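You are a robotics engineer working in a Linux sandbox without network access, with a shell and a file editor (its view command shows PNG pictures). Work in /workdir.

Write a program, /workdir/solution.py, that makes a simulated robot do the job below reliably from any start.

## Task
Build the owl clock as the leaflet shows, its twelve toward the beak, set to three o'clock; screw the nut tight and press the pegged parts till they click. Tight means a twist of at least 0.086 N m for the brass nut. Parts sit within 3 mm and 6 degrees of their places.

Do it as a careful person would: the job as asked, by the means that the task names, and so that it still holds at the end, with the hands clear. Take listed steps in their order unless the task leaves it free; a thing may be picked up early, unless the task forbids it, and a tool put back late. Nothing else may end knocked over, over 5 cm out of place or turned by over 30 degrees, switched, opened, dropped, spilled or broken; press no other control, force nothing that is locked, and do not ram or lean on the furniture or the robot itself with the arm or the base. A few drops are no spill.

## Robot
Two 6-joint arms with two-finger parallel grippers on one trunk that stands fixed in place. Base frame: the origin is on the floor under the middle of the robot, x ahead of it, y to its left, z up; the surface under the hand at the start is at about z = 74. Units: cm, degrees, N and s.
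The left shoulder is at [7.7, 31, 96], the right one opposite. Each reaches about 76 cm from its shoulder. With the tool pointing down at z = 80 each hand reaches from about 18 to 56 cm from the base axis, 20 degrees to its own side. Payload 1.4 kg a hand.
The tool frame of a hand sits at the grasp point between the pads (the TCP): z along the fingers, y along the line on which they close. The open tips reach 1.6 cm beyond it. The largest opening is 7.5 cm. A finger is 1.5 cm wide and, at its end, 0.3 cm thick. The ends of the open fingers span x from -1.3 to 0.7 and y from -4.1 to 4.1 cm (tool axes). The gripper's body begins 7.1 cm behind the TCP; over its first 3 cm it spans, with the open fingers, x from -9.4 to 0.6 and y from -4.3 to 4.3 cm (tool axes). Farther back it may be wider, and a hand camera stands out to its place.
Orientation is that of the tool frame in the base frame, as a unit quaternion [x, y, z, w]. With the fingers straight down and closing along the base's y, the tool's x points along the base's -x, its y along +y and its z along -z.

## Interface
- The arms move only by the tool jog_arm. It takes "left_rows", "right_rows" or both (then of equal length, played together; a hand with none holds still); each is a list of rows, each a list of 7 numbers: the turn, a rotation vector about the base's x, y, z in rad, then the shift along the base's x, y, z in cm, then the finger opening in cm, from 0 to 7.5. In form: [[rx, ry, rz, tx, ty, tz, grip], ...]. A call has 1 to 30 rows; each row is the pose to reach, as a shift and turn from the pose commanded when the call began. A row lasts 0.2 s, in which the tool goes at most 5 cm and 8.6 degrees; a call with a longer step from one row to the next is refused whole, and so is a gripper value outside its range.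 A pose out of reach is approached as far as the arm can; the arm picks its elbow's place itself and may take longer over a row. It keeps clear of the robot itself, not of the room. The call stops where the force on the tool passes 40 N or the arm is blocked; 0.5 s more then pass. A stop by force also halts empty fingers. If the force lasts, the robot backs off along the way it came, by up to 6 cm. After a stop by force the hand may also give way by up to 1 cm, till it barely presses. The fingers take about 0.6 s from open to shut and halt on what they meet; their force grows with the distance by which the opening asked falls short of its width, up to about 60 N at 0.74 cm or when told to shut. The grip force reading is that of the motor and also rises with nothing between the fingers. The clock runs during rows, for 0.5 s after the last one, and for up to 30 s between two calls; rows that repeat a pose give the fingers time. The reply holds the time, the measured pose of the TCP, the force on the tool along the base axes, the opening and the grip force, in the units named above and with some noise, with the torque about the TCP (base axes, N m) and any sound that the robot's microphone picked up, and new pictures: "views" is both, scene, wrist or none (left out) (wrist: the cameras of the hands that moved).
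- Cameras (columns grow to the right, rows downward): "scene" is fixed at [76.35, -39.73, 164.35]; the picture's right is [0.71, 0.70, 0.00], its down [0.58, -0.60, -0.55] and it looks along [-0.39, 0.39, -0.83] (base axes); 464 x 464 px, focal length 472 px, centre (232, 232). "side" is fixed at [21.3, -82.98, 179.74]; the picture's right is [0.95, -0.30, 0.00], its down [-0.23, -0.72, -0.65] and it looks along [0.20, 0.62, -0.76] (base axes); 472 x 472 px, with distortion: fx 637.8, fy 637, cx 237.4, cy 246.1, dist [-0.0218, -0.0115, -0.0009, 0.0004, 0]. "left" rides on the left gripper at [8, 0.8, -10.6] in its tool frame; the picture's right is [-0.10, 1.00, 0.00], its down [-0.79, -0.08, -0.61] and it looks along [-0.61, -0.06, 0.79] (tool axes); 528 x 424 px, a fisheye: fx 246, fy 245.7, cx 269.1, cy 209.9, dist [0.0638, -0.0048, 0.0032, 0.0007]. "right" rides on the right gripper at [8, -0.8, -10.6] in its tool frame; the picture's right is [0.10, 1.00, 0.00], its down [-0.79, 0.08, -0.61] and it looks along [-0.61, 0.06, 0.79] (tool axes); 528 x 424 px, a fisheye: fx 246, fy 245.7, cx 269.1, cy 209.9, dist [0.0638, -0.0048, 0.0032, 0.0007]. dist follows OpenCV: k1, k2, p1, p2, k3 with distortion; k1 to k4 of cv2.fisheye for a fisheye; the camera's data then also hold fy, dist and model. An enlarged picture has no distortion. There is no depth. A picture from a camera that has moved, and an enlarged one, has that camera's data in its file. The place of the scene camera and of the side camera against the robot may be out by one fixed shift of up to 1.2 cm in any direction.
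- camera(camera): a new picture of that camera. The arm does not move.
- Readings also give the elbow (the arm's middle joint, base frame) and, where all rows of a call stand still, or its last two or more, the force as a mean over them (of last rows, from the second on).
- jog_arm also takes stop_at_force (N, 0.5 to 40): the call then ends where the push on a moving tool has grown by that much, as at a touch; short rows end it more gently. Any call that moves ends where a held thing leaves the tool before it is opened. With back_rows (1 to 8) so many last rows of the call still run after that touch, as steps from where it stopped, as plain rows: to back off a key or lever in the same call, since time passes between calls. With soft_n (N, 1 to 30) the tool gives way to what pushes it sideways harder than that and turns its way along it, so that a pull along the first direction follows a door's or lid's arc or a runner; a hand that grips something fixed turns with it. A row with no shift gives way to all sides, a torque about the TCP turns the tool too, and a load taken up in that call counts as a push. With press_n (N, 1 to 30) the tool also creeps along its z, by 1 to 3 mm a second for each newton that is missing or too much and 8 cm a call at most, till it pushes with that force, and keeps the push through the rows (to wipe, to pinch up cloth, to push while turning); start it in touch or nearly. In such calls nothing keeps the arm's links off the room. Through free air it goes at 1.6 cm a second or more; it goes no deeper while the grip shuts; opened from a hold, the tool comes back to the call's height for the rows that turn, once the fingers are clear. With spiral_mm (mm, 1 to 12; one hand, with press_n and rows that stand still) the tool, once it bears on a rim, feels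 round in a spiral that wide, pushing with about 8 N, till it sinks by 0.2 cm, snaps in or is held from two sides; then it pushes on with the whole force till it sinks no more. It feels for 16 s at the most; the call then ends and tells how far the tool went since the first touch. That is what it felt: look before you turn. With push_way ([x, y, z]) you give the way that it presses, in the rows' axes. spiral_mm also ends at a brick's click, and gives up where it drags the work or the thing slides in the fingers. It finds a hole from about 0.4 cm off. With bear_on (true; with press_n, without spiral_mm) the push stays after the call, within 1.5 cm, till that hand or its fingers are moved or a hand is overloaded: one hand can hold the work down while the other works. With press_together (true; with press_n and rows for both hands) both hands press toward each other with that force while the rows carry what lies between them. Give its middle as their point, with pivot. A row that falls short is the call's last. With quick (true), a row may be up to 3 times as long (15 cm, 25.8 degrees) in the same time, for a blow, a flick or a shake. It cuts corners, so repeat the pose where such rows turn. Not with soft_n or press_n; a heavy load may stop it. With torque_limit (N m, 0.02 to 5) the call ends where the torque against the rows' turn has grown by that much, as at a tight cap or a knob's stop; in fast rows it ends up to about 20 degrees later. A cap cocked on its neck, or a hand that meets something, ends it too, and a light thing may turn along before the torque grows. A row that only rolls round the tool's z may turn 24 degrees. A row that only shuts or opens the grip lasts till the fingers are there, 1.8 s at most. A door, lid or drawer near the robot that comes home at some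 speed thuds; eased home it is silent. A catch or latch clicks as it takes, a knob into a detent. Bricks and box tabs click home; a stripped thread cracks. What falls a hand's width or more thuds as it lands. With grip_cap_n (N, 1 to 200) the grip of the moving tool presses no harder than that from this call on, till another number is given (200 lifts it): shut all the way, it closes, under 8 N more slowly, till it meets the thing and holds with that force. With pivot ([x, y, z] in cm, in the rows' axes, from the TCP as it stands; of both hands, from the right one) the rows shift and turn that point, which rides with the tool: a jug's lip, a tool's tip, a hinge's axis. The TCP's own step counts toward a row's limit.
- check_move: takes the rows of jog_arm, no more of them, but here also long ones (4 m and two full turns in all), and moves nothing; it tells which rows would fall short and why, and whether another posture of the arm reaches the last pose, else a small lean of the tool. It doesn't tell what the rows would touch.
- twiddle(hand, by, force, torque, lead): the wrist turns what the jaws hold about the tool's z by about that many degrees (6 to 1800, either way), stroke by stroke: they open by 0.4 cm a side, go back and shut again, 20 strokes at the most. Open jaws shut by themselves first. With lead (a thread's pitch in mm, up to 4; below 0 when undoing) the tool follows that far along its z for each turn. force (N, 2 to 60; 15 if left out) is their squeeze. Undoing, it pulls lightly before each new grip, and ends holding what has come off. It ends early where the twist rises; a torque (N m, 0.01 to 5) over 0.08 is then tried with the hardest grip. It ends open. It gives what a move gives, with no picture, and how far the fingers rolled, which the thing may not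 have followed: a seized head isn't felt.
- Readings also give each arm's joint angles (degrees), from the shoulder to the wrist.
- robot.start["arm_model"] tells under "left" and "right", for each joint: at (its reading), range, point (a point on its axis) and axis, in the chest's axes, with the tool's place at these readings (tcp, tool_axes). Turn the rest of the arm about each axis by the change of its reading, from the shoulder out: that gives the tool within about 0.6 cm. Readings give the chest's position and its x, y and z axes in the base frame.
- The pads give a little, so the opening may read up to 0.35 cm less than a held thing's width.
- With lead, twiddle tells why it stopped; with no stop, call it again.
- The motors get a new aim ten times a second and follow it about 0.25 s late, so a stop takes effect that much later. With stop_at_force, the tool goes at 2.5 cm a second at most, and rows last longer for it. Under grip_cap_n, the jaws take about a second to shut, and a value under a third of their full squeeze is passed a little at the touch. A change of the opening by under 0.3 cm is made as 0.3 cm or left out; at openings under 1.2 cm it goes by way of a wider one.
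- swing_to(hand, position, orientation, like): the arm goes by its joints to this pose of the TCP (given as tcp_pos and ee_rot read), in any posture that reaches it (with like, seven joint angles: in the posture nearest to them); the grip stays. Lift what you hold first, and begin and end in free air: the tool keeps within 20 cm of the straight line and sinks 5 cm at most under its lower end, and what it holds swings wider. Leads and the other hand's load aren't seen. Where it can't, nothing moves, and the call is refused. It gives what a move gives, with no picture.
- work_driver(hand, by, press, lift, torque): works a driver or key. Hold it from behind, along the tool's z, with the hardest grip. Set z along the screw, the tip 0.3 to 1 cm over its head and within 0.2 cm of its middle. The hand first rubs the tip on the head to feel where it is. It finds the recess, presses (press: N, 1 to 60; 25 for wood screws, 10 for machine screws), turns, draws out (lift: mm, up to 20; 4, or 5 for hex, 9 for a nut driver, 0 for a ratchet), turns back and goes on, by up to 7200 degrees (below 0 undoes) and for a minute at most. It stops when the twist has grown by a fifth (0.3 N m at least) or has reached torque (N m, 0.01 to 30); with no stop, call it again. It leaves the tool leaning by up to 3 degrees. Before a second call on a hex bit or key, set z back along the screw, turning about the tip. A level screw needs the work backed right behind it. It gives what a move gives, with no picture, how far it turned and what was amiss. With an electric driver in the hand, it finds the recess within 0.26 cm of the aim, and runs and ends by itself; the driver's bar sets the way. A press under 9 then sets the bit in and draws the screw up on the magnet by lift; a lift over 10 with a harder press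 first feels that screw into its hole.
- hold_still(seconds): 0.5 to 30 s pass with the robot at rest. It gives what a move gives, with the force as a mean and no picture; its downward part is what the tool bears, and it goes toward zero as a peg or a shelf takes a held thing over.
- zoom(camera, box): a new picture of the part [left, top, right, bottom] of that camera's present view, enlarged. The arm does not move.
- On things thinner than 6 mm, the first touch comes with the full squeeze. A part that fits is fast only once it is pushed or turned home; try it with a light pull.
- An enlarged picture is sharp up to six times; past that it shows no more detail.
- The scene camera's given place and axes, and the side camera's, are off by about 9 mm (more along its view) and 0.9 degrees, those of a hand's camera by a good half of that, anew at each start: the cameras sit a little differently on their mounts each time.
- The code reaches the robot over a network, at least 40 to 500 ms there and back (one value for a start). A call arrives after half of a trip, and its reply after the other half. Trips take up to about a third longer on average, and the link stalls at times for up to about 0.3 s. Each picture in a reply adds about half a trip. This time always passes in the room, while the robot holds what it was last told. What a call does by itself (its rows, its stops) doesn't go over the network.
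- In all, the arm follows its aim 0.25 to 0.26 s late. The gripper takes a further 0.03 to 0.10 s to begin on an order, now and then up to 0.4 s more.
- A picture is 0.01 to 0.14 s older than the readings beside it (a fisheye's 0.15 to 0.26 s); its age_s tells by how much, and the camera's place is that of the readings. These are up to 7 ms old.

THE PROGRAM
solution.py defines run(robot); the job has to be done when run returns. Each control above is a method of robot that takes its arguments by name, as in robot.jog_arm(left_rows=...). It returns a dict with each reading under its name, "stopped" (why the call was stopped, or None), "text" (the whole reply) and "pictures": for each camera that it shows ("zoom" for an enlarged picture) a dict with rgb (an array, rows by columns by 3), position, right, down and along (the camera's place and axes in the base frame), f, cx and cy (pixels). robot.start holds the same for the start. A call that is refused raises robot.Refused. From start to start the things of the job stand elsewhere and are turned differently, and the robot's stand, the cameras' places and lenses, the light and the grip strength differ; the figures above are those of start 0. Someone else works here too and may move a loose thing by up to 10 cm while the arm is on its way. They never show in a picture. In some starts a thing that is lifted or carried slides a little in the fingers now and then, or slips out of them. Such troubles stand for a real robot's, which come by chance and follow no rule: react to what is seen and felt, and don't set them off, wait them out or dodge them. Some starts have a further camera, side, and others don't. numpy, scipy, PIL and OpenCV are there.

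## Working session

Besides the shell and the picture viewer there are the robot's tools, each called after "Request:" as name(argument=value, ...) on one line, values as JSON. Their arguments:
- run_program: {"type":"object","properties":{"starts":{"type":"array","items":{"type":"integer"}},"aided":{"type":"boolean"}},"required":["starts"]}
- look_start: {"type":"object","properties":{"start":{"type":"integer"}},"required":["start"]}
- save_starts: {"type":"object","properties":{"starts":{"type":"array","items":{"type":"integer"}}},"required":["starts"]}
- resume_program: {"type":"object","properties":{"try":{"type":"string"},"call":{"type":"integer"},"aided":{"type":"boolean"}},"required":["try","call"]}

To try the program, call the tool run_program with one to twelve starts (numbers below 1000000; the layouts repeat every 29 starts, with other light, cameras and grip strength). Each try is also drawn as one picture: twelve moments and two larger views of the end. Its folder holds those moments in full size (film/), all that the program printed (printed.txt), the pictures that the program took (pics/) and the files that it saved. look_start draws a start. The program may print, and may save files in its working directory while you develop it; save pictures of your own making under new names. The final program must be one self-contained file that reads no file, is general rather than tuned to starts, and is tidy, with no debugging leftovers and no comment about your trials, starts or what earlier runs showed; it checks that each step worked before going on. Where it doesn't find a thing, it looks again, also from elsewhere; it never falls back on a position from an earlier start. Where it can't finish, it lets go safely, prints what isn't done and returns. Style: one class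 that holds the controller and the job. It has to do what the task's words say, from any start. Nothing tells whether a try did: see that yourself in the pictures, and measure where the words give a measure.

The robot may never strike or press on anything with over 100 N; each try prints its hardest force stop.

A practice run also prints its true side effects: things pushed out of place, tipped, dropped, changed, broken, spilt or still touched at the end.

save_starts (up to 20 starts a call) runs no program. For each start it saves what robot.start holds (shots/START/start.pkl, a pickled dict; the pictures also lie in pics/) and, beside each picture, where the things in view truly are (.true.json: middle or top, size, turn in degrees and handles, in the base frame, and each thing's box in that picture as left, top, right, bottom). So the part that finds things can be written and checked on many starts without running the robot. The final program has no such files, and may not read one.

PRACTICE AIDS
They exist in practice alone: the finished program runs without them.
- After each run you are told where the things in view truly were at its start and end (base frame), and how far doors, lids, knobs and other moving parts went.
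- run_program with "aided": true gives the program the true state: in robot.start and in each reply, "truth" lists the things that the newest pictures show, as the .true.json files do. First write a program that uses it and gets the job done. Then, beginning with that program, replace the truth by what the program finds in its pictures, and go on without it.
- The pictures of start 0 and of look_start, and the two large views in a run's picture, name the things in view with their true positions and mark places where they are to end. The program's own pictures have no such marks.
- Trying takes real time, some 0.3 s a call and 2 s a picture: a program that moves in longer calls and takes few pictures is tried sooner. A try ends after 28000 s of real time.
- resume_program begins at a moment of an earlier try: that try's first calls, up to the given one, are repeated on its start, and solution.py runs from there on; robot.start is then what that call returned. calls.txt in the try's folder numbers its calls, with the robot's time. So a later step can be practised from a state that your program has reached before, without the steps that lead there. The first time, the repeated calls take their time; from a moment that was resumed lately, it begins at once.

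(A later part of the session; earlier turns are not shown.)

Request:
run_program(starts=[24], aided=true)

```text
start 24: the program ran to its end; ended at 75 s after 35 calls; force stops 0; side effects: none; picture: runs/054_start24/film.png
truly, at the start (base frame, cm): owl board middle [41.3, -6.9, 75.4], turned -91.0 degrees; clock face middle [53.4, 25.2, 74.7], turned 3.0 degrees; eye disc middle [28.3, -44.8, 74.4], turned 66.0 degrees; eye disc middle [40.9, -36.5, 74.4], turned 76.0 degrees; clock movement middle [30.6, 29.9, 76.6], turned 63.0 degrees; brass nut middle [41.0, 27.2, 74.4], turned -18.0 degrees; hour hand middle [45.1, 43.9, 74.4], turned 126.0 degrees; minute hand middle [27.4, 22.9, 74.4], turned -85.0 degrees; centre cap middle [60.5, 1.8, 74.5], turned -106.0 degrees; owl wing middle [46.7, -22.7, 74.4], turned -93.0 degrees; owl pupil middle [22.0, -23.7, 74.7], turned 142.0 degrees; owl foot middle [42.0, -45.8, 74.5], turned 0.0 degrees; owl wing middle [54.1, -34.6, 74.4], turned -59.0 degrees; owl pupil middle [28.9, -25.8, 74.7], turned 59.0 degrees; owl foot middle [53.8, -43.3, 74.5], turned -77.0 degrees; owl beak middle [36.6, -27.5, 74.6], turned -69.0 degrees
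truly, at the end (base frame, cm): owl board middle [41.3, -6.9, 75.4], turned -91.0 degrees; clock face middle [53.4, 25.2, 74.7], turned 3.0 degrees; eye disc middle [28.3, -44.8, 74.4], turned 66.0 degrees; eye disc middle [40.9, -36.5, 74.4], turned 76.0 degrees; clock movement middle [30.6, 29.9, 76.6], turned 63.0 degrees; brass nut middle [41.0, 27.2, 74.4], turned -18.0 degrees; hour hand middle [45.1, 43.9, 74.4], turned 126.0 degrees; minute hand middle [27.4, 22.9, 74.4], turned -85.0 degrees; centre cap middle [60.5, 1.8, 74.5], turned -106.0 degrees; owl wing middle [46.7, -22.7, 74.4], turned -93.0 degrees; owl pupil middle [22.0, -23.7, 74.7], turned 142.0 degrees; owl foot middle [42.0, -45.8, 74.5], turned 0.0 degrees; owl wing middle [54.1, -34.6, 74.4], turned -59.0 degrees; owl pupil middle [28.9, -25.8, 74.7], turned 59.0 degrees; owl foot middle [53.8, -43.3, 74.5], turned -77.0 degrees; owl beak middle [36.6, -27.5, 74.6], turned -69.0 degrees
ts allow a turn about the tool's z of: [130.0, -110.0]", 'stops so far: 1']
[18] 9 [57.9  9.7 76. ] [ 23.9  51.9  91.9  -8.4 100.8  11.1] aim [52.3 11.8 69.2] [ 0.   0.3 12.9] None ["left joints allow a turn about the tool's z of: [130.0, -110.0]", 'stops so far: 1']
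[19] 13 [57.8  9.8 75.8] [ 23.9  52.   92.2  -8.5 100.7  11.1] aim [49.7 12.7 67. ] [-0.6  1.2 16.9] None ["left joints allow a turn about the tool's z of: [130.0, -110.0]", 'stops so far: 1']
[20] 17 [58.   9.8 76.1] [ 23.8  51.5  92.3  -9.2 101.1  11. ] aim [58.1  9.6 76.3] [-0.8  1.8  2.7] stopped in row 5 (left hand): the arm was blocked (hand on something outside); the commanded pose is now the measured one ["left joints allow a turn about the tool's z of: [130.0, -110.0]", 'stops so far: 2', 'stopped in row 5 (left hand): the arm was blocked (hand on something outside); the commanded pose is now the measured one']
[21] relaxed [58.   9.7 76.2] [ 23.8  51.4  92.3  -9.3 101.1  11. ] [-1.41  0.97  3.14]
[26] down [ 50.17  10.05  75.75  12.24 171.57  -0.94] [-7.8  3.8  6.8]
[27] 6 [50.2 10.  75.7] [23.9 62.9 59.2 50.1 92.3 15.4] aim [48.4 10.6 72.2] [ 4.3 -1.2 10.8] None ["left joints allow a turn about the tool's z of: [140.0, -100.0]", 'stops so far: 2']
[28] 12 [50.2 10.  75.6] [23.9 63.1 59.3 50.  92.2 15.4] aim [47.2 11.2 70.2] [ 3.9 -0.9 17.7] None ["left joints allow a turn about the tool's z of: [140.0, -100.0]", 'stops so far: 2']
[29] 17 [50.1 10.1 75.5] [23.9 63.2 59.3 49.9 92.2 15.4] aim [46.2 11.7 68.6] [ 2.5 -1.  21.7] None ["left joints allow a turn about the tool's z of: [140.0, -100.0]", 'stops so far: 2']
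[30] 22 [50.  10.1 75.3] [24.  63.3 59.5 49.9 92.2 15.4] aim [45.  12.3 67. ] [-0.7  0.9 26.5] None ["left joints allow a turn about the tool's z of: [140.0, -100.0]", 'stops so far: 2']
[31] 26 [49.7 10.1 74.8] [24.  63.9 59.6 49.9 92.2 15.4] aim [44.  12.7 65.7] [-1.3  1.5 30.2] None ["left joints allow a turn about the tool's z of: [140.0, -100.0]", 'stops so far: 2']
[32] 30 [50.1 10.  75.6] [23.9 62.8 59.2 50.2 92.2 15.3] aim [50.1  9.9 75.7] [-0.7  1.2  5.1] stopped in row 5 (left hand): the arm was blocked (hand on something outside); the commanded pose is now the measured one ["left joints allow a turn about the tool's z of: [140.0, -100.0]", 'stops so far: 3', 'stopped in row 5 (left hand): the arm was blocked (hand on something outside); the commanded pose is now the measured one']
[33] relaxed [50.1  9.9 75.7] [23.8 62.8 59.2 50.2 92.2 15.3] [-1.45  1.21  4.09]
```

```bash
cd /workdir && ls && head -40 runs/054_start24/printed.txt; wc -l src/*.py
```

```text
__pycache__
build.py
dev.py
devdrop.py
devfall.py
devflip.py
devjam.py
devsol.py
dips.py
ds.py
ed.py
exp.py
final.py
hov.py
kin.py
lay.py
lg.py
log.txt
m1.py
m10.py
m11.py
m12.py
m13.py
m14.py
m15.py
m2.py
m3.py
m4.py
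m5.py
m6.py
m7.py
m8.py
m9.py
mont.py
notes.txt
pc.py
pics
runs
same.py
shapes.py
shots
solution.py
src
start0
t1.py
t10.py
t11.py
t12.py
t13.py
t14.py
t15.py
t16.py
t17.py
t18.py
t19.py
t2.py
t20.py
t21.py
t22.py
t23.py
t24.py
t25.py
t26.py
t27.py
t28.py
t29.py
t3.py
t30.py
t31.py
t32.py
t33.py
t34.py
t35.py
t36.py
t37.py
t38.py
t39.py
t4.py
t40.py
t41.py
t42.py
t43.py
t5.py
t5b.py
t6.py
t7.py
t8.py
t9.py
t9b.py
t9c.py
tmp
vis.py
[4] down [ 54.93   9.91  76.14  10.47 147.36  -3.34] [-7.4  3.2 10.1]
[5] 5 [54.9  9.9 76.1] [24.  51.7 84.5 12.1 98.2 13.5] aim [52.  10.8 72.1] [ 1.8 -0.3 11. ] None ["left joints allow a turn about the tool's z of: [130.0, -100.0]"]
[6] 9 [54.8  9.9 76. ] [24.  51.8 84.6 12.1 98.1 13.5] aim [50.1 11.6 70.4] [ 2.  -0.2 14.8] None ["left joints allow a turn about the tool's z of: [130.0, -100.0]"]
[7] 13 [54.7  9.9 75.9] [24.1 52.  84.6 12.2 98.  13.5] aim [48.  12.4 68.7] [ 0.2  0.3 18.2] None ["left joints allow a turn about the tool's z of: [130.0, -100.0]"]
[8] 17 [54.5  9.9 75.6] [24.1 52.  84.9 12.4 97.9 13.5] aim [45.9 13.2 67.2] [-0.9  0.6 21.4] None ["left joints allow a turn about the tool's z of: [130.0, -100.0]"]
[9] 21 [54.3  9.9 75.4] [24.2 52.1 85.1 12.4 97.8 13.6] aim [43.7 14.  65.8] [ 1.   0.  24.8] None ["left joints allow a turn about the tool's z of: [130.0, -100.0]"]
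[10] 25 [54.8  9.7 76.1] [24.  51.4 85.1 11.5 98.2 13.4] aim [54.9  9.7 76.2] [-2.5  2.1  6.4] stopped in row 5 (left hand): the arm was blocked (hand on something outside); the commanded pose is now the measured one ["left joints allow a turn about the tool's z of: [130.0, -100.0]", 'stops so far: 1', 'stopped in row 5 (left hand): the arm was blocked (hand on something outside); the commanded pose is now the measured one']
[11] relaxed [54.8  9.7 76.1] [24.  51.4 85.  11.5 98.2 13.4] [-2.87  1.74  4.46]
[16] down [ 58.1    9.83  76.2    9.52 134.12  -4.22] [-7.1  3.6  9.9]
[17] 5 [58.   9.8 76.1] [ 23.8  51.8  91.9  -8.5 100.9  11.1] aim [54.8 10.9 71.5] [-0.4  0.2 11.1] None ["left joints allow a turn about the tool's z of: [130.0, -110.0]", 'stops so far: 1']
[18] 9 [57.9  9.7 76. ] [ 23.9  51.9  91.9  -8.4 100.8  11.1] aim [52.3 11.8 69.2] [ 0.   0.3 12.9] None ["left joints allow a turn about the tool's z of: [130.0, -110.0]", 'stops so far: 1']
[19] 13 [57.8  9.8 75.8] [ 23.9  52.   92.2  -8.5 100.7  11.1] aim [49.7 12.7 67. ] [-0.6  1.2 16.9] None ["left joints allow a turn about the tool's z of: [130.0, -110.0]", 'stops so far: 1']
[20] 17 [58.   9.8 76.1] [ 23.8  51.5  92.3  -9.2 101.1  11. ] aim [58.1  9.6 76.3] [-0.8  1.8  2.7] stopped in row 5 (left hand): the arm was blocked (hand on something outside); the commanded pose is now the measured one ["left joints allow a turn about the tool's z of: [130.0, -110.0]", 'stops so far: 2', 'stopped in row 5 (left hand): the arm was blocked (hand on something outside); the commanded pose is now the measured one']
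[21] relaxed [58.   9.7 76.2] [ 23.8  51.4  92.3  -9.3 101.1  11. ] [-1.41  0.97  3.14]
[26] down [ 50.17  10.05  75.75  12.24 171.57  -0.94] [-7.8  3.8  6.8]
[27] 6 [50.2 10.  75.7] [23.9 62.9 59.2 50.1 92.3 15.4] aim [48.4 10.6 72.2] [ 4.3 -1.2 10.8] None ["left joints allow a turn about the tool's z of: [140.0, -100.0]", 'stops so far: 2']
[28] 12 [50.2 10.  75.6] [23.9 63.1 59.3 50.  92.2 15.4] aim [47.2 11.2 70.2] [ 3.9 -0.9 17.7] None ["left joints allow a turn about the tool's z of: [140.0, -100.0]", 'stops so far: 2']
[29] 17 [50.1 10.1 75.5] [23.9 63.2 59.3 49.9 92.2 15.4] aim [46.2 11.7 68.6] [ 2.5 -1.  21.7] None ["left joints allow a turn about the tool's z of: [140.0, -100.0]", 'stops so far: 2']
[30] 22 [50.  10.1 75.3] [24.  63.3 59.5 49.9 92.2 15.4] aim [45.  12.3 67. ] [-0.7  0.9 26.5] None ["left joints allow a turn about the tool's z of: [140.0, -100.0]", 'stops so far: 2']
[31] 26 [49.7 10.1 74.8] [24.  63.9 59.6 49.9 92.2 15.4] aim [44.  12.7 65.7] [-1.3  1.5 30.2] None ["left joints allow a turn about the tool's z of: [140.0, -100.0]", 'stops so far: 2']
[32] 30 [50.1 10.  75.6] [23.9 62.8 59.2 50.2 92.2 15.3] aim [50.1  9.9 75.7] [-0.7  1.2  5.1] stopped in row 5 (left hand): the arm was blocked (hand on something outside); the commanded pose is now the measured one ["left joints allow a turn about the tool's z of: [140.0, -100.0]", 'stops so far: 3', 'stopped in row 5 (left hand): the arm was blocked (hand on something outside); the commanded pose is now the measured one']
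[33] relaxed [50.1  9.9 75.7] [23.8 62.8 59.2 50.2 92.2 15.3] [-1.45  1.21  4.09]
   137 src/a_geometry.py
   174 src/b_models.py
   334 src/c_pictures.py
   154 src/c_task.py
   415 src/d_controller.py
   387 src/e_planning.py
   193 src/f_finding.py
   482 src/g_handling.py
   144 src/h_job.py
  2420 total
```

```bash
cd /workdir && cat src/c_pictures.py src/c_task.py
```

```text
# ------------------------------------------------------------------ pictures

TINTS = dict(
    blue=lambda r, g, b: (b - r) / (r + b + 300) * 4,
    warm=lambda r, g, b: (r - b) / (r + b + 20) * 2,
    brass=lambda r, g, b: (g - b) / (g + b + 20) * 2,
    red=lambda r, g, b: (r - g) / (r + g + 20) * 2,
    navy=lambda r, g, b: -np.log(r + g + 40) * 1.5,
    dark=lambda r, g, b: -np.log(np.maximum(np.maximum(r, g), b) + 20),
    light=lambda r, g, b: np.log(np.maximum(np.maximum(r, g), b) + 20),
    any=lambda r, g, b: np.log(r + g + b + 60),
    shade=lambda r, g, b: -np.log(r + g + b + 60),
    white=lambda r, g, b: np.log(np.minimum(np.minimum(r, g), b) + 20) * 2)
FADING = 'any', 'shade'
# How many pixels aside an edge is sought in each round of a fit.
NEAR, FAR = (10, 6, 4, 3), (16, 10, 6, 4, 3)


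def tone(tint, colours):
    """A measure that is higher on a solid of this tint than beside it; 'any' may also be lower."""
    return TINTS[tint](*np.moveaxis(colours, -1, 0))


def contrast(tint, within, beside):
    return np.abs(within - beside) if tint == 'any' else within - beside


def fisheye_radius(picture, angle):
    return angle * np.polyval([*picture['dist'][::-1], 1], angle ** 2)


def project(picture, points):
    """The pixels at which points, given in the camera's frame, show."""
    focal = [picture['f'], picture.get('fy', picture['f'])]
    if picture.get('model') == 'fisheye':
        aside = np.linalg.norm(points[..., :2], axis=-1, keepdims=True) + 1e-9
        plane = points[..., :2] / aside * fisheye_radius(picture, np.arctan2(aside, points[..., 2:]))
    else:
        plane = points[..., :2] / np.maximum(points[..., 2:], 1e-3)
    return plane * focal + [picture['cx'], picture['cy']]


def sample(image, pixels):
    pixels = (pixels - .5).astype('f4')
    return cv2.remap(image, pixels[..., 0], pixels[..., 1], cv2.INTER_LINEAR, borderMode=cv2.BORDER_REPLICATE)


def inside(picture, points, border=4):
    pixels = project(picture, points)
    size = np.array(picture['rgb'].shape[1::-1])
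    ahead = points[..., 2] > .3 * np.linalg.norm(points, axis=-1)
    return ahead & (pixels > border).all(-1) & (pixels < size - border).all(-1)


def hidden_by(body, eye, points, margin, also_behind=False):
    """Which lines of sight from the eye to the points pass through a solid grown by the margin."""
    length = np.linalg.norm(points - eye, axis=1)
    way = (points - eye) / length[:, None]
    near = np.linalg.norm(np.cross(way, body.middle - eye), axis=1) < body.radius + 2 * max(margin, 0)
    hidden = np.zeros(len(points), bool)
    if near.any():
        rate = way[near] @ body.planes[:, :3].T
        depth = (margin - body.planes[:, 3] - body.planes[:, :3] @ eye) / np.where(np.abs(rate) < 1e-9, 1e-9, rate)
        enter, leave = np.where(rate < 0, depth, 0).max(1), np.where(rate >= 0, depth, 1e9).min(1)
        hidden[near] = (enter < leave) & (also_behind | (enter < length[near] - 2.5 * max(margin, 0) - .02))
    return hidden


def subset(record, keep):
    return Record(**{name: values[keep] for name, values in vars(record).items()})


def visible_edges(picture, model, T, screens=()):
    """The edge points of a model at T that show past the screens (model, pose, margin).

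    All poses are given in the camera's frame.
    """
    eye = inverse(T)[:3, 3]
    parts = []
    for index, body in enumerate(model):
        if body.tint is None:
            continue
        lower, upper = (((eye - body.points) * normal).sum(1) > 0 for normal in (body.lower, body.upper))
        top = (body.upper[:, 2] > .999) & upper
        recess = body.lines in ('hole', 'waist')
        if body.lines == 'waist':
            shows = top & lower | (body.lower[:, 2] < -.999) & ~lower & ~upper
        else:
            shows = lower != upper if body.lines == 'outline' else top
        keep = np.flatnonzero(shows)
        for other in model:
            if other is not body and other.opaque and len(keep):
                merges = other.tint == body.tint and not recess
                margin = -.02 if recess or other.tint is None else .08
                keep = keep[~hidden_by(other, eye, body.points[keep], margin, merges)]
        outward = (body.lower + body.upper)[keep]
        outward[top[keep] | recess, 2] = 0
        parts.append((body.points[keep], body.along[keep], unit(outward) * (-1 if recess else 1),
                      np.full(len(keep), index)))
    edges = Record(**dict(zip(('points', 'along', 'outward', 'body'), map(np.concatenate, zip(*parts)))))
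    keep = inside(picture, apply(T, edges.points))
    for screen, place, margin in screens:
        back = inverse(place)
        points = apply(back @ T, edges.points)
        for body in screen:
            if body.opaque:
                keep &= ~hidden_by(body, back[:3, 3], points, margin)
    return subset(edges, keep)


def edge_normals(picture, edges, T):
    """The pixels of edge points, and the directions along and out of the edge in the picture."""
    pixels = project(picture, apply(T, edges.points))
    along = unit(project(picture, apply(T, edges.points + .01 * edges.along)) - pixels)
    outward = project(picture, apply(T, edges.points + .01 * edges.outward)) - pixels
    normal = along[:, ::-1] * [1, -1]
    return pixels, along, normal * np.where((outward * normal).sum(1) < 0, -1, 1)[:, None]


def find_edges(picture, model, edges, T, reach):
    """Seeks each edge point across its edge, up to reach pixels: its pixel, normal and clearness."""
    pixels, along, normal = edge_normals(picture, edges, T)
    pad = 8
    offsets = np.arange(-2 * reach - pad, 2 * reach + pad + 1) / 2
    lines = pixels[:, None] + offsets[None, :, None] * normal[:, None]
    colours = sum(sample(picture['smooth'], lines + k * along[:, None]) for k in (-1, 0, 1)) / 3
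    drop = np.zeros((len(pixels), len(offsets) - 2 * pad))
    for index in np.unique(edges.body):
        own, tint = edges.body == index, model[index].tint
        tones = tone(tint, colours[own])
        drop[own] = contrast(tint, tones[:, pad - 3:-pad - 3], tones[:, pad + 3:-pad + 3])
    best = (drop * np.exp(-.5 * (offsets[pad:-pad] / (.9 * reach)) ** 2)).argmax(1)
    row = np.arange(len(pixels))
    clearness = np.clip(drop[row, best] / .12 - 1, 0, 1)
    change = unit(colours[row, best + pad + 4] - colours[row, best + pad - 4])
    slope = np.maximum((np.gradient(colours, axis=1) * change[:, None]).sum(2), 0) ** 2
    shift = offsets[best + pad]
    for _ in range(3):
        weight = slope * np.exp(-.5 * ((offsets - shift[:, None]) / 1.3) ** 2)
        shift = (weight * offsets).sum(1) / (weight.sum(1) + 1e-9)
    return pixels + shift[:, None] * normal, normal, clearness


def fit_edges(picture, model, guess, spread, screens=(), start=None, reaches=NEAR):
    """Fits a model's pose to a picture; spread is the covariance of the step from the guess.

    Returns the pose, the step, what the picture alone tells of it (information and evidence),
    and as a score the share of the edge points that lie on an edge. Edges of some tints may fade.
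    """
    prior = np.linalg.inv(spread)
    step = np.zeros(6) if start is None else step_between(guess, start)
    for reach in reaches:
        T = nudge(guess, step)
        edges = visible_edges(picture, model, T, screens)
        if len(edges.body) < 8:
            return Record(pose=T, step=step, score=0., count=0, edges=edges, good=np.zeros(len(edges.body), bool))
        found, normal, clearness = find_edges(picture, model, edges, T, reach)
        misses = [((project(picture, apply(nudge(guess, step + change), edges.points)) - found) * normal).sum(1)
                  for change in PROBES]
        miss, slope = misses[0], (np.array(misses[1:]) - misses[0]).T / TINY
        noise = np.hypot(.4, .012 * picture['f'] / np.linalg.norm(apply(T, edges.points), axis=1))
        change = np.zeros(6)
        for blur in np.geomspace(.7 * reach, max(.3, reach / 7), 6):
            scale = np.maximum(blur, 1.3 * noise)
            weight = clearness / (1 + ((miss + slope @ change) / scale) ** 2) ** 2
            weight = weight * min(1., 40 / max(weight.sum(), 1e-9)) / (noise * scale / 1.3)
            information = slope.T @ (slope * weight[:, None])
            change = -np.linalg.solve(information + prior, slope.T @ (weight * miss) + prior @ step)
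        step = step + change
    good = (np.abs(miss + slope @ change) < 2.4 * noise) & (clearness > .5)
    due = (clearness > .5) | np.array([body.tint not in FADING for body in model])[edges.body]
    return Record(pose=nudge(guess, step), step=step, information=information, evidence=(information + prior) @ step,
                  score=good.sum() / max(due.sum(), .6 * len(due), 14), count=good.sum(), edges=edges, good=good)


def search_plane(picture, model, guess, span, turns=(0.,), screens=()):
    """The pose, shifted by up to span in the guess's own plane and turned, whose edges stand out most."""
    size = picture['f'] / np.linalg.norm(guess[:3, 3])
    pitch = max(span / 14, 1 / size)
    gap = max(1.3, pitch * size)
    blurred = cv2.GaussianBlur(picture['smooth'], (0, 0), gap / 2)
    tones = {tint: tone(tint, blurred) for tint in {body.tint for body in model} - {None}}
    line = np.arange(-span, span + pitch / 2, pitch)
    shifts = np.array([(x, y, 0) for x in line for y in line])
    middle = flat(*middle_of(model))
    best = -1., guess
    for turn in turns:
        T = guess @ middle @ flat(yaw=turn) @ inverse(middle)
        edges = visible_edges(picture, model, T, screens)
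        edges = subset(edges, slice(None, None, 1 + len(edges.body) // 120))
        if len(edges.body) < 8:
            continue
        normal = gap * edge_normals(picture, edges, T)[2]
        pixels = project(picture, apply(T, edges.points) + (shifts @ guess[:3, :3].T)[:, None])
        merit = np.zeros(len(shifts))
        for index in np.unique(edges.body):
            own, tint = edges.body == index, model[index].tint
            drop = contrast(tint, *(sample(tones[tint], pixels[:, own] + side * normal[own]) for side in (-1, 1)))
            merit += np.clip(drop / .3, -.7, 1).sum(1) / len(own)
        if merit.max() > best[0]:
            best = merit.max(), pose(guess[:3, :3] @ shifts[merit.argmax()]) @ T
    return best[1]


def tab_marks(picture, T, screens):
    """For each quarter turn of the movement at T, how sharp the picture is where its tab would be.

    The shiny tab may take on the table's colour. Only on the far side can it also lack a bright edge.
    """
    body, tab, *shaft = MODELS['movement']
    light = tone('any', picture['smooth'])
    size = picture['f'] / np.linalg.norm(T[:3, 3])
    sharp = np.abs(cv2.GaussianBlur(light, (0, 0), .025 * size) - cv2.GaussianBlur(light, (0, 0), .06 * size))
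    sharp = cv2.dilate(sharp, np.ones((int(.25 * size) + 1,) * 2))
    marks = np.zeros(4)
    for quarter in range(4):
        turned = T @ flat(yaw=quarter * np.pi / 2)
        points = apply(turned, visible_edges(picture, [tab], turned).points)
        for model, place, margin in [([body, *shaft], T, 0), *screens]:
            back = inverse(place)
            for other in model:
                points = points[~hidden_by(other, back[:3, 3], apply(back, points), .3 + margin, True)]
        if len(points) > 3:
            marks[quarter] = np.percentile(sample(sharp, project(picture, points)[None]), 80)
        eye = inverse(turned)[:3, 3]
        if eye[1] < -abs(eye[0]) or len(points) <= 3:
            marks[quarter] = max(marks[quarter], .02)
    return marks


# ------------------------------------------------------------------ the table seen from above

MAP_CELL, MAP_CORNER, MAP_SHAPE = .2, np.array([0, -75]), (475, 825)
MAP_POINTS = np.dstack([*np.indices(MAP_SHAPE) * MAP_CELL, np.zeros(MAP_SHAPE)]) + [*MAP_CORNER, TABLE + .5]
# Each part's colour, and the area in square cm that it takes up in a slanting view.
LOOKS = dict(wing=('navy', 27), foot=('warm', 12), beak=('warm', 8.5), eye=('white', 20), pupil=('dark', 6.2),
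             movement=('dark', 33), face=('warm', 135), nut=('warm', 5.4), hour=('dark', 5.2), minute=('warm', 6.4),
             cap=('warm', 2.2))
TINT_COLOURS = dict(brass='warm', red='warm', any='white')


def map_cells(points):
    cells = np.round((points[..., :2] - MAP_CORNER) / MAP_CELL).astype(int)
    return np.clip(cells, 0, np.array(MAP_SHAPE) - 1)


def sighted(eye, point, z):
    """Where a part that rests at a height lies, if a map of the table shows it at a point."""
    return (point + (eye - point) * (z - TABLE) / (eye[2] - point[2]))[:2]


def grown(mask, width):
    size = 2 * int(round(width / MAP_CELL)) + 1
    return cv2.dilate(mask, cv2.getStructuringElement(cv2.MORPH_ELLIPSE, (size, size)))


def covered(picture, screens, colour=None):
    """The pixels that the screens take up, or their solids of one colour."""
    mask = np.zeros(picture['rgb'].shape[:2], 'u1')
    for model, place, _ in screens:
        for body in model:
            points = apply(place, np.vstack([body.points, body.corners]))
            points = points[points[:, 2] > .5]
            if len(points) > 2 and colour in (None, TINT_COLOURS.get(body.tint, body.tint)):
                cv2.fillConvexPoly(mask, cv2.convexHull(project(picture, points).astype('i4')), 255)
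    return cv2.dilate(mask, np.ones((7, 7)))


def top_view(picture, camera, screens, known=()):
    """Maps of where the picture shows, past the screens, bare table and colours other than the known things'."""
    points = apply(inverse(camera), MAP_POINTS)
    pixels = project(picture, points)
    clear = inside(picture, points) & (sample(covered(picture, screens), pixels) == 0)
    clear &= np.linalg.norm(points, axis=2) < 64
    shown = clear & (sample(covered(picture, known), pixels) == 0)
    colours = sample(picture['smooth'], pixels) + 5
    grey = shown & (np.ptp(colours, axis=2) < .3 * colours.max(2)) & (np.abs(MAP_POINTS[..., 0] - 48) < 20)
    table = usual = np.median(colours[grey], axis=0) if grey.any() else np.full(3, 150.)
    for limit in (.25, .15, .1):
        ratio = colours / table
        bare = (shown & (np.abs(ratio.mean(2) - 1) < limit) & (np.ptp(ratio, axis=2) < .1)).astype('f4')[::5, ::5, None]
        total = cv2.GaussianBlur(np.dstack([colours[::5, ::5] * bare, bare]), (0, 0), 4) + 1e-3 * np.r_[usual, 1]
        table = cv2.resize(total[..., :3] / total[..., 3:], MAP_SHAPE[::-1])
    r, g, b = np.moveaxis(colours / table - 1, -1, 0)
    ground = dict(shown=shown, bare=(np.abs(g) < .2) & (np.abs(r - b) < .13), blue=(b - r > .35) & (g > -.33))
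    parts = dict(navy=(b - r > .14) & (g < -.33), dark=(g < -.36) & (np.abs(r - b) < .14),
                 white=np.minimum(r, b) > .21, warm=r - b > .2)
    return ({name: (mask & shown).astype('u1') for name, mask in ground.items()}
            | {name: (mask & clear & (sample(covered(picture, known, name), pixels) == 0)).astype('u1')
               for name, mask in parts.items()})


def find_board(view):
    """The level pose at which the board, less dial and eyes, covers most blue and least bare table, or None."""
    gain = ((view['blue'] | view['navy']).astype('f4') - view['bare'])[::2, ::2]
    shapes = [(plate.corners, 1.) for plate in MODELS['board'][:4]]
    shapes += [(stack(oval(*disc), 0), 0.) for disc in ((0, 0, 6.5), (3.6, 11.5, 2.8), (-3.6, 11.5, 2.8))]
    best = 70 / (2 * MAP_CELL) ** 2, None
    for yaw in np.arange(0, 360, 4) * DEG:
        outline = np.zeros((105, 105), 'f4')
        for corners, weight in shapes:
            cells = apply(flat(yaw=yaw), corners)[:, 1::-1] / (2 * MAP_CELL) + 52.5
            cv2.fillConvexPoly(outline, cv2.convexHull(cells.astype('i4')), weight)
        _, merit, _, (column, row) = cv2.minMaxLoc(cv2.filter2D(gain, -1, outline, borderType=cv2.BORDER_CONSTANT))
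        if merit > best[0]:
            best = merit, flat(*MAP_POINTS[2 * row, 2 * column, :2], TABLE, yaw)
    return best[1]


def find_blobs(view):
    """Patches of one colour: the middle of each, the kinds that it may be, and whether it lies free."""
    ground = view['bare'] | view['blue']
    blobs = []
    for colour in ('navy', 'dark', 'white', 'warm'):
        closed = cv2.morphologyEx(view[colour], cv2.MORPH_CLOSE, np.ones((3, 3)))
        for contour in cv2.findContours(closed, cv2.RETR_LIST, cv2.CHAIN_APPROX_NONE)[0]:
            area = (len(contour) / 2 - cv2.contourArea(contour, True)) * MAP_CELL ** 2
            hull = cv2.convexHull(contour)
            if colour == 'warm' and area > 4 and cv2.contourArea(hull) * MAP_CELL ** 2 > 60:
                contour, area = hull, cv2.contourArea(hull) * MAP_CELL ** 2  # the face's ring may show broken
            kinds = [kind for kind, (own, usual) in LOOKS.items() if own == colour and .3 < area / usual < 2.2]
            if not kinds:
                continue
            low, high = np.maximum(contour.min(0)[0] - 8, 0), contour.max(0)[0] + 9
            window = slice(low[1], high[1]), slice(low[0], high[0])
            patch = cv2.drawContours(np.zeros_like(ground[window]), [contour - low], 0, 1, cv2.FILLED)
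            ring = grown(patch, 1.4) > grown(patch, .7)
            shown = view['shown'][window][ring]
            free = (shown.mean() > .6 and ground[window][ring].sum() > .7 * shown.sum()
                    and view['shown'][window][patch > 0].mean() > .6)
            blobs.append(Record(middle=MAP_POINTS[window][patch > 0].mean(0), kinds=kinds, area=area, free=free))
    return blobs


# ------------------------------------------------------------------ grasps and places

def grasp_table(kind):
    """Ways to hold a part: the point between the pads, the fingers' heading, the width, the
    heights between which the pads bear, and a cost."""
    def ways(x, y, headings, width, low, high, cost=0.):
        return [Record(x=x, y=y, heading=h * DEG, width=width, low=low, high=high, cost=cost) for h in headings]

    any_way = range(0, 360, 15)
    if kind == 'board':
        return [way for x, h in ((0, 90), (0, 270), (2, 0), (-2, 180)) for way in ways(x, 0, [h], 6.04, 1.35, 1.83)]
    if kind == 'wing':
        return ways(0, 0, (90, 270), 3.53, .17, .9)
    if kind == 'foot':
        return ways(0, -.35, (0, 180), 2.88, .17, .85) + ways(0, -1.05, (90, 270), 3.66, .17, .85, 1)
    if kind == 'beak':
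        return (ways(0, -.53, (0, 180), 2.81, .2, 1.2, .3) + ways(-.22, .24, (64.3, 244.3), 2.49, .2, 1.2)
                + ways(.22, .24, (115.7, 295.7), 2.49, .2, 1.2))
    if kind == 'movement':
        return ways(0, 0, (90, 270), 5.1, 1.12, 1.6) + ways(0, 0, any_way, .99, 1.95, 2.7, 4.5)
    if kind == 'face':
        return [way for h in any_way for side in (-90, 90)
                for way in ways(5.8 * np.cos(h * DEG), 5.8 * np.sin(h * DEG), [h + side], .6, .58, 1.3)]
    if kind in POINTERS:
        # Below 180 degrees the blade points away from the camera, and shows only midway between the fingers.
        askew = [abs(np.cos(h * DEG)) for h in any_way]
        costs = [9 if h < 180 and h % 90 else min(4 * share, 3) for h, share in zip(any_way, askew)]
        return [way for h, share, cost in zip(any_way, askew, costs)
                for way in ways(0, 0, [h], 1.57, .17 if share < .6 else .36, .75, cost)]
    width, high = dict(eye=(5.2, .9), pupil=(2.39, .95), nut=(2.4, .75), cap=(1.29, .75))[kind]
    return ways(0, 0, any_way, width, .17, high)


def tool_on_part(way, lean):
    """The tool's pose in the part's frame, with the pads' bearing patch centred on the grasp point."""
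    profile = np.array([[.796, 0, -1.222], [.779, 0, 1.47], [-.292, 0, 1.508], [-1.378, 0, .272]])
    ahead, _, up = apply(upright(0, 0, 0, lean=lean), profile).T
    tip = up.argmin()
    level = up[tip] + .6 * (way.high - way.low)
    middle = (np.interp(level, up[tip::-1], ahead[tip::-1]) + np.interp(level, up[tip:], ahead[tip:])) / 2
    return flat(way.x, way.y, way.low, way.heading) @ upright(-middle, 0, -up[tip], lean=lean)


LEANS = np.array([-36, -24, -12, 0, 8, 16, 24, 32, 39, 45, 51]) * DEG
GRASPS = {kind: [Record(**vars(way) | dict(cost=way.cost + 6 * (lean < 0)), lean=lean, tool=tool_on_part(way, lean))
                 for way in grasp_table(kind) for lean in LEANS] for kind in MODELS if kind not in FALLEN}


def waist_grasp(kind, heading, lean):
    """A grasp of a pupil or cap so near the fingertips that they stay off the table at any lean."""
    height, width = apply(resting(kind), [0, 0, WAIST])[2], np.ptp(MODELS[kind][0].corners[:, 1])
    return Record(heading=heading, width=width, low=0., high=height + .3, lean=lean, cost=0.,
                  tool=upright(0, 0, height, heading, lean) @ pose((-.27, 0, -1.24)))


# A fallen part turns by a quarter or more when it is taken leaning backward and set down leaning far forward.
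TAKING_LEANS, SETTING_LEANS = np.array([-39, 8, 24, 39]) * DEG, np.array([51, 60, 68]) * DEG
GRASPS |= {kind: [waist_grasp(kind, heading * DEG, lean) for heading in range(0, 360, 15 if kind in ROUND else 180)
                  for lean in TAKING_LEANS if kind in ROUND or heading == 0 or lean > 0]
           for kind in FALLEN if kind not in STANDING}
FLAT = 'wing', 'foot', 'beak', 'hour', 'minute'
GRASPS |= {'overturned ' + kind: [Record(**vars(way), lean=lean, tool=tool_on_part(way, lean))
                                  for way in grasp_table(kind) if way.cost < 2.5 for lean in TAKING_LEANS]
           for kind in FLAT}


def setting_grasp(model, grasp, lean):
    """The pose at which the tool, turned to a new lean, stands a part on its edge where it could also lie."""
    tool = upright(0, 0, 0, lean=lean)
    corners = np.vstack([apply(tool @ inverse(grasp.tool), corners_of(model)),
                         apply(raised(tool, -.1), finger_points(0))])
    ahead, _, low = corners[corners[:, 2].argmin()]
    stand = flat(*middle_of(model), 0, grasp.heading) @ flat(model[0].radius - ahead, 0, -low)
    return Record(width=grasp.width, tool=stand @ tool)


def touch_table(x, y, z, gap):
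    """Ways to set the fingertips on a point of a part."""
    ways = [Record(x=x, y=y, heading=heading * DEG, width=gap, low=z, high=z) for heading in range(0, 360, 15)]
    return [Record(**vars(way), lean=lean, tool=tool_on_part(way, lean)) for way in ways for lean in LEANS]


def finger_points(*gaps):
    """Points on the fingers at these openings, in the tool's frame."""
    points = np.vstack([FINGER_POINTS, FINGER_BACKS])
    return np.vstack([points * [1, side, 1] + [0, side * gap / 2, 0] for gap in gaps for side in (-1, 1)])


# Rolled on its side, the hand can lean far without its camera meeting the table. The lower finger is then a ramp.
RAKE_LEAN, RAKE_SLOPE = 62 * DEG, .325


def rake_touches(model, along):
    """Ways to lay the shut fingers over a far part's edge or, less surely, on its top, to draw it in."""
    touches = []
    for heading, side, (beyond, cost) in itertools.product(range(-40, 41, 20), (-1, 1), ((.8, 6.), (-1.2, 14.))):
        frame = along @ flat(yaw=heading * DEG)
        ahead, aside, up = apply(inverse(frame), model[0].points).T
        ramp = up + RAKE_SLOPE * ahead
        edge = ramp > ramp.max() - .02
        x, y = max(ahead[edge].mean() + beyond, 0), aside[edge].mean()
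        tip = flat(x, y, min(ramp.max() - RAKE_SLOPE * x, up.max()))
        tool = upright(0, 0, 0, lean=RAKE_LEAN) @ spin(2, side * np.pi / 2) @ pose((-.3, side * .28, -1.49))
        touches.append(Record(width=0., tool=frame @ tip @ tool, cost=cost + abs(heading) / 20))
    return touches


def drag_touches(model, way):
    """Ways to slide a part in a direction of its own frame: the fingers behind it, in a hole, or as a rake."""
    along = flat(*middle_of(model), 0, way + np.pi)
    behind, aside, up = apply(inverse(along), np.vstack([body.points for body in model])).T
    touches = [touch for touch in touch_table(0, 0, .1, 1.) if abs(np.sin(touch.heading)) < .8]
    for touch in touches:
        x, _, z = apply(touch.tool, finger_points(touch.width)).T
        foot, overhang = x[z < .4].min(), x[z < up.max()].min()
        offset = behind[np.abs(aside) < 1].max() + max(.45 - foot, -overhang)
        touch.tool = along @ flat(offset) @ touch.tool
        touch.cost = 3 * abs(np.sin(touch.heading)) + 2 * min(foot - overhang, 1.5)
    holes = [body.middle - [0, 0, .1] for body in model if body.lines == 'hole' and body.radius < .7]
    touches += [Record(**vars(touch), cost=9.) for middle in holes for touch in touch_table(*middle, 0.)[1::3]
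                if abs(touch.lean) > 20 * DEG]
    return touches + rake_touches(model, along)


SHAFT_TOP = 6.4


def step(kind, x, y, z, top=SHAFT_TOP, yaw=0.):
    """One step of the leaflet: a part's place on the board and the top of the peg or shaft that it goes over.

    slack is how far off it may land, sunk how far past the top it is surely on, and stop how high
    above its place it may stand before it is pressed or let go.
    """
    return Record(kind=kind, place=flat(x, y, z, yaw), top=top, part=None, tried=[], drags=[], misses=0,
                  clicks=kind not in ('eye', 'face', 'nut'), sunk=.23 if kind == 'cap' else .3,
                  slack=dict(movement=.1, face=.25, nut=.2, hour=.12, minute=.08, cap=.07).get(kind, .14),
                  stop=dict(eye=.2, face=.3, nut=.95).get(kind, .5))


def leaflet_steps():
    return [step('wing', 8.8, .7, 1.2, 2.1), step('wing', -8.8, .7, 1.2, 2.1),
            step('foot', 3.4, -8.1, 1.2, 2.1), step('foot', -3.4, -8.1, 1.2, 2.1),
            step('beak', 0, 8.3, 1.2, 2.1),
            step('eye', 3.6, 11.5, 1.2, 2.9), step('eye', -3.6, 11.5, 1.2, 2.9),
            step('pupil', 3.6, 11.5, 2.1, 2.9), step('pupil', -3.6, 11.5, 2.1, 2.9),
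            step('movement', 0, 0, 1.2, 1.83), step('face', 0, 0, 2.8), step('nut', 0, 0, 3.2),
            step('hour', 0, 0, 4.1, yaw=-90 * DEG), step('minute', 0, 0, 4.95), step('cap', 0, 0, 5.8)]


# For a press from above: the height of a part's top, and the opening that straddles its peg or shaft.
TOPS = dict(wing=(.9, 1.2), foot=(.9, 1.), beak=(1.2, 0.), eye=(.9, 2.), pupil=(1.37, 0.), movement=(1.6, 3.4),
            hour=(.8, .8), minute=(.8, .7), cap=(1.1, 0.))
```

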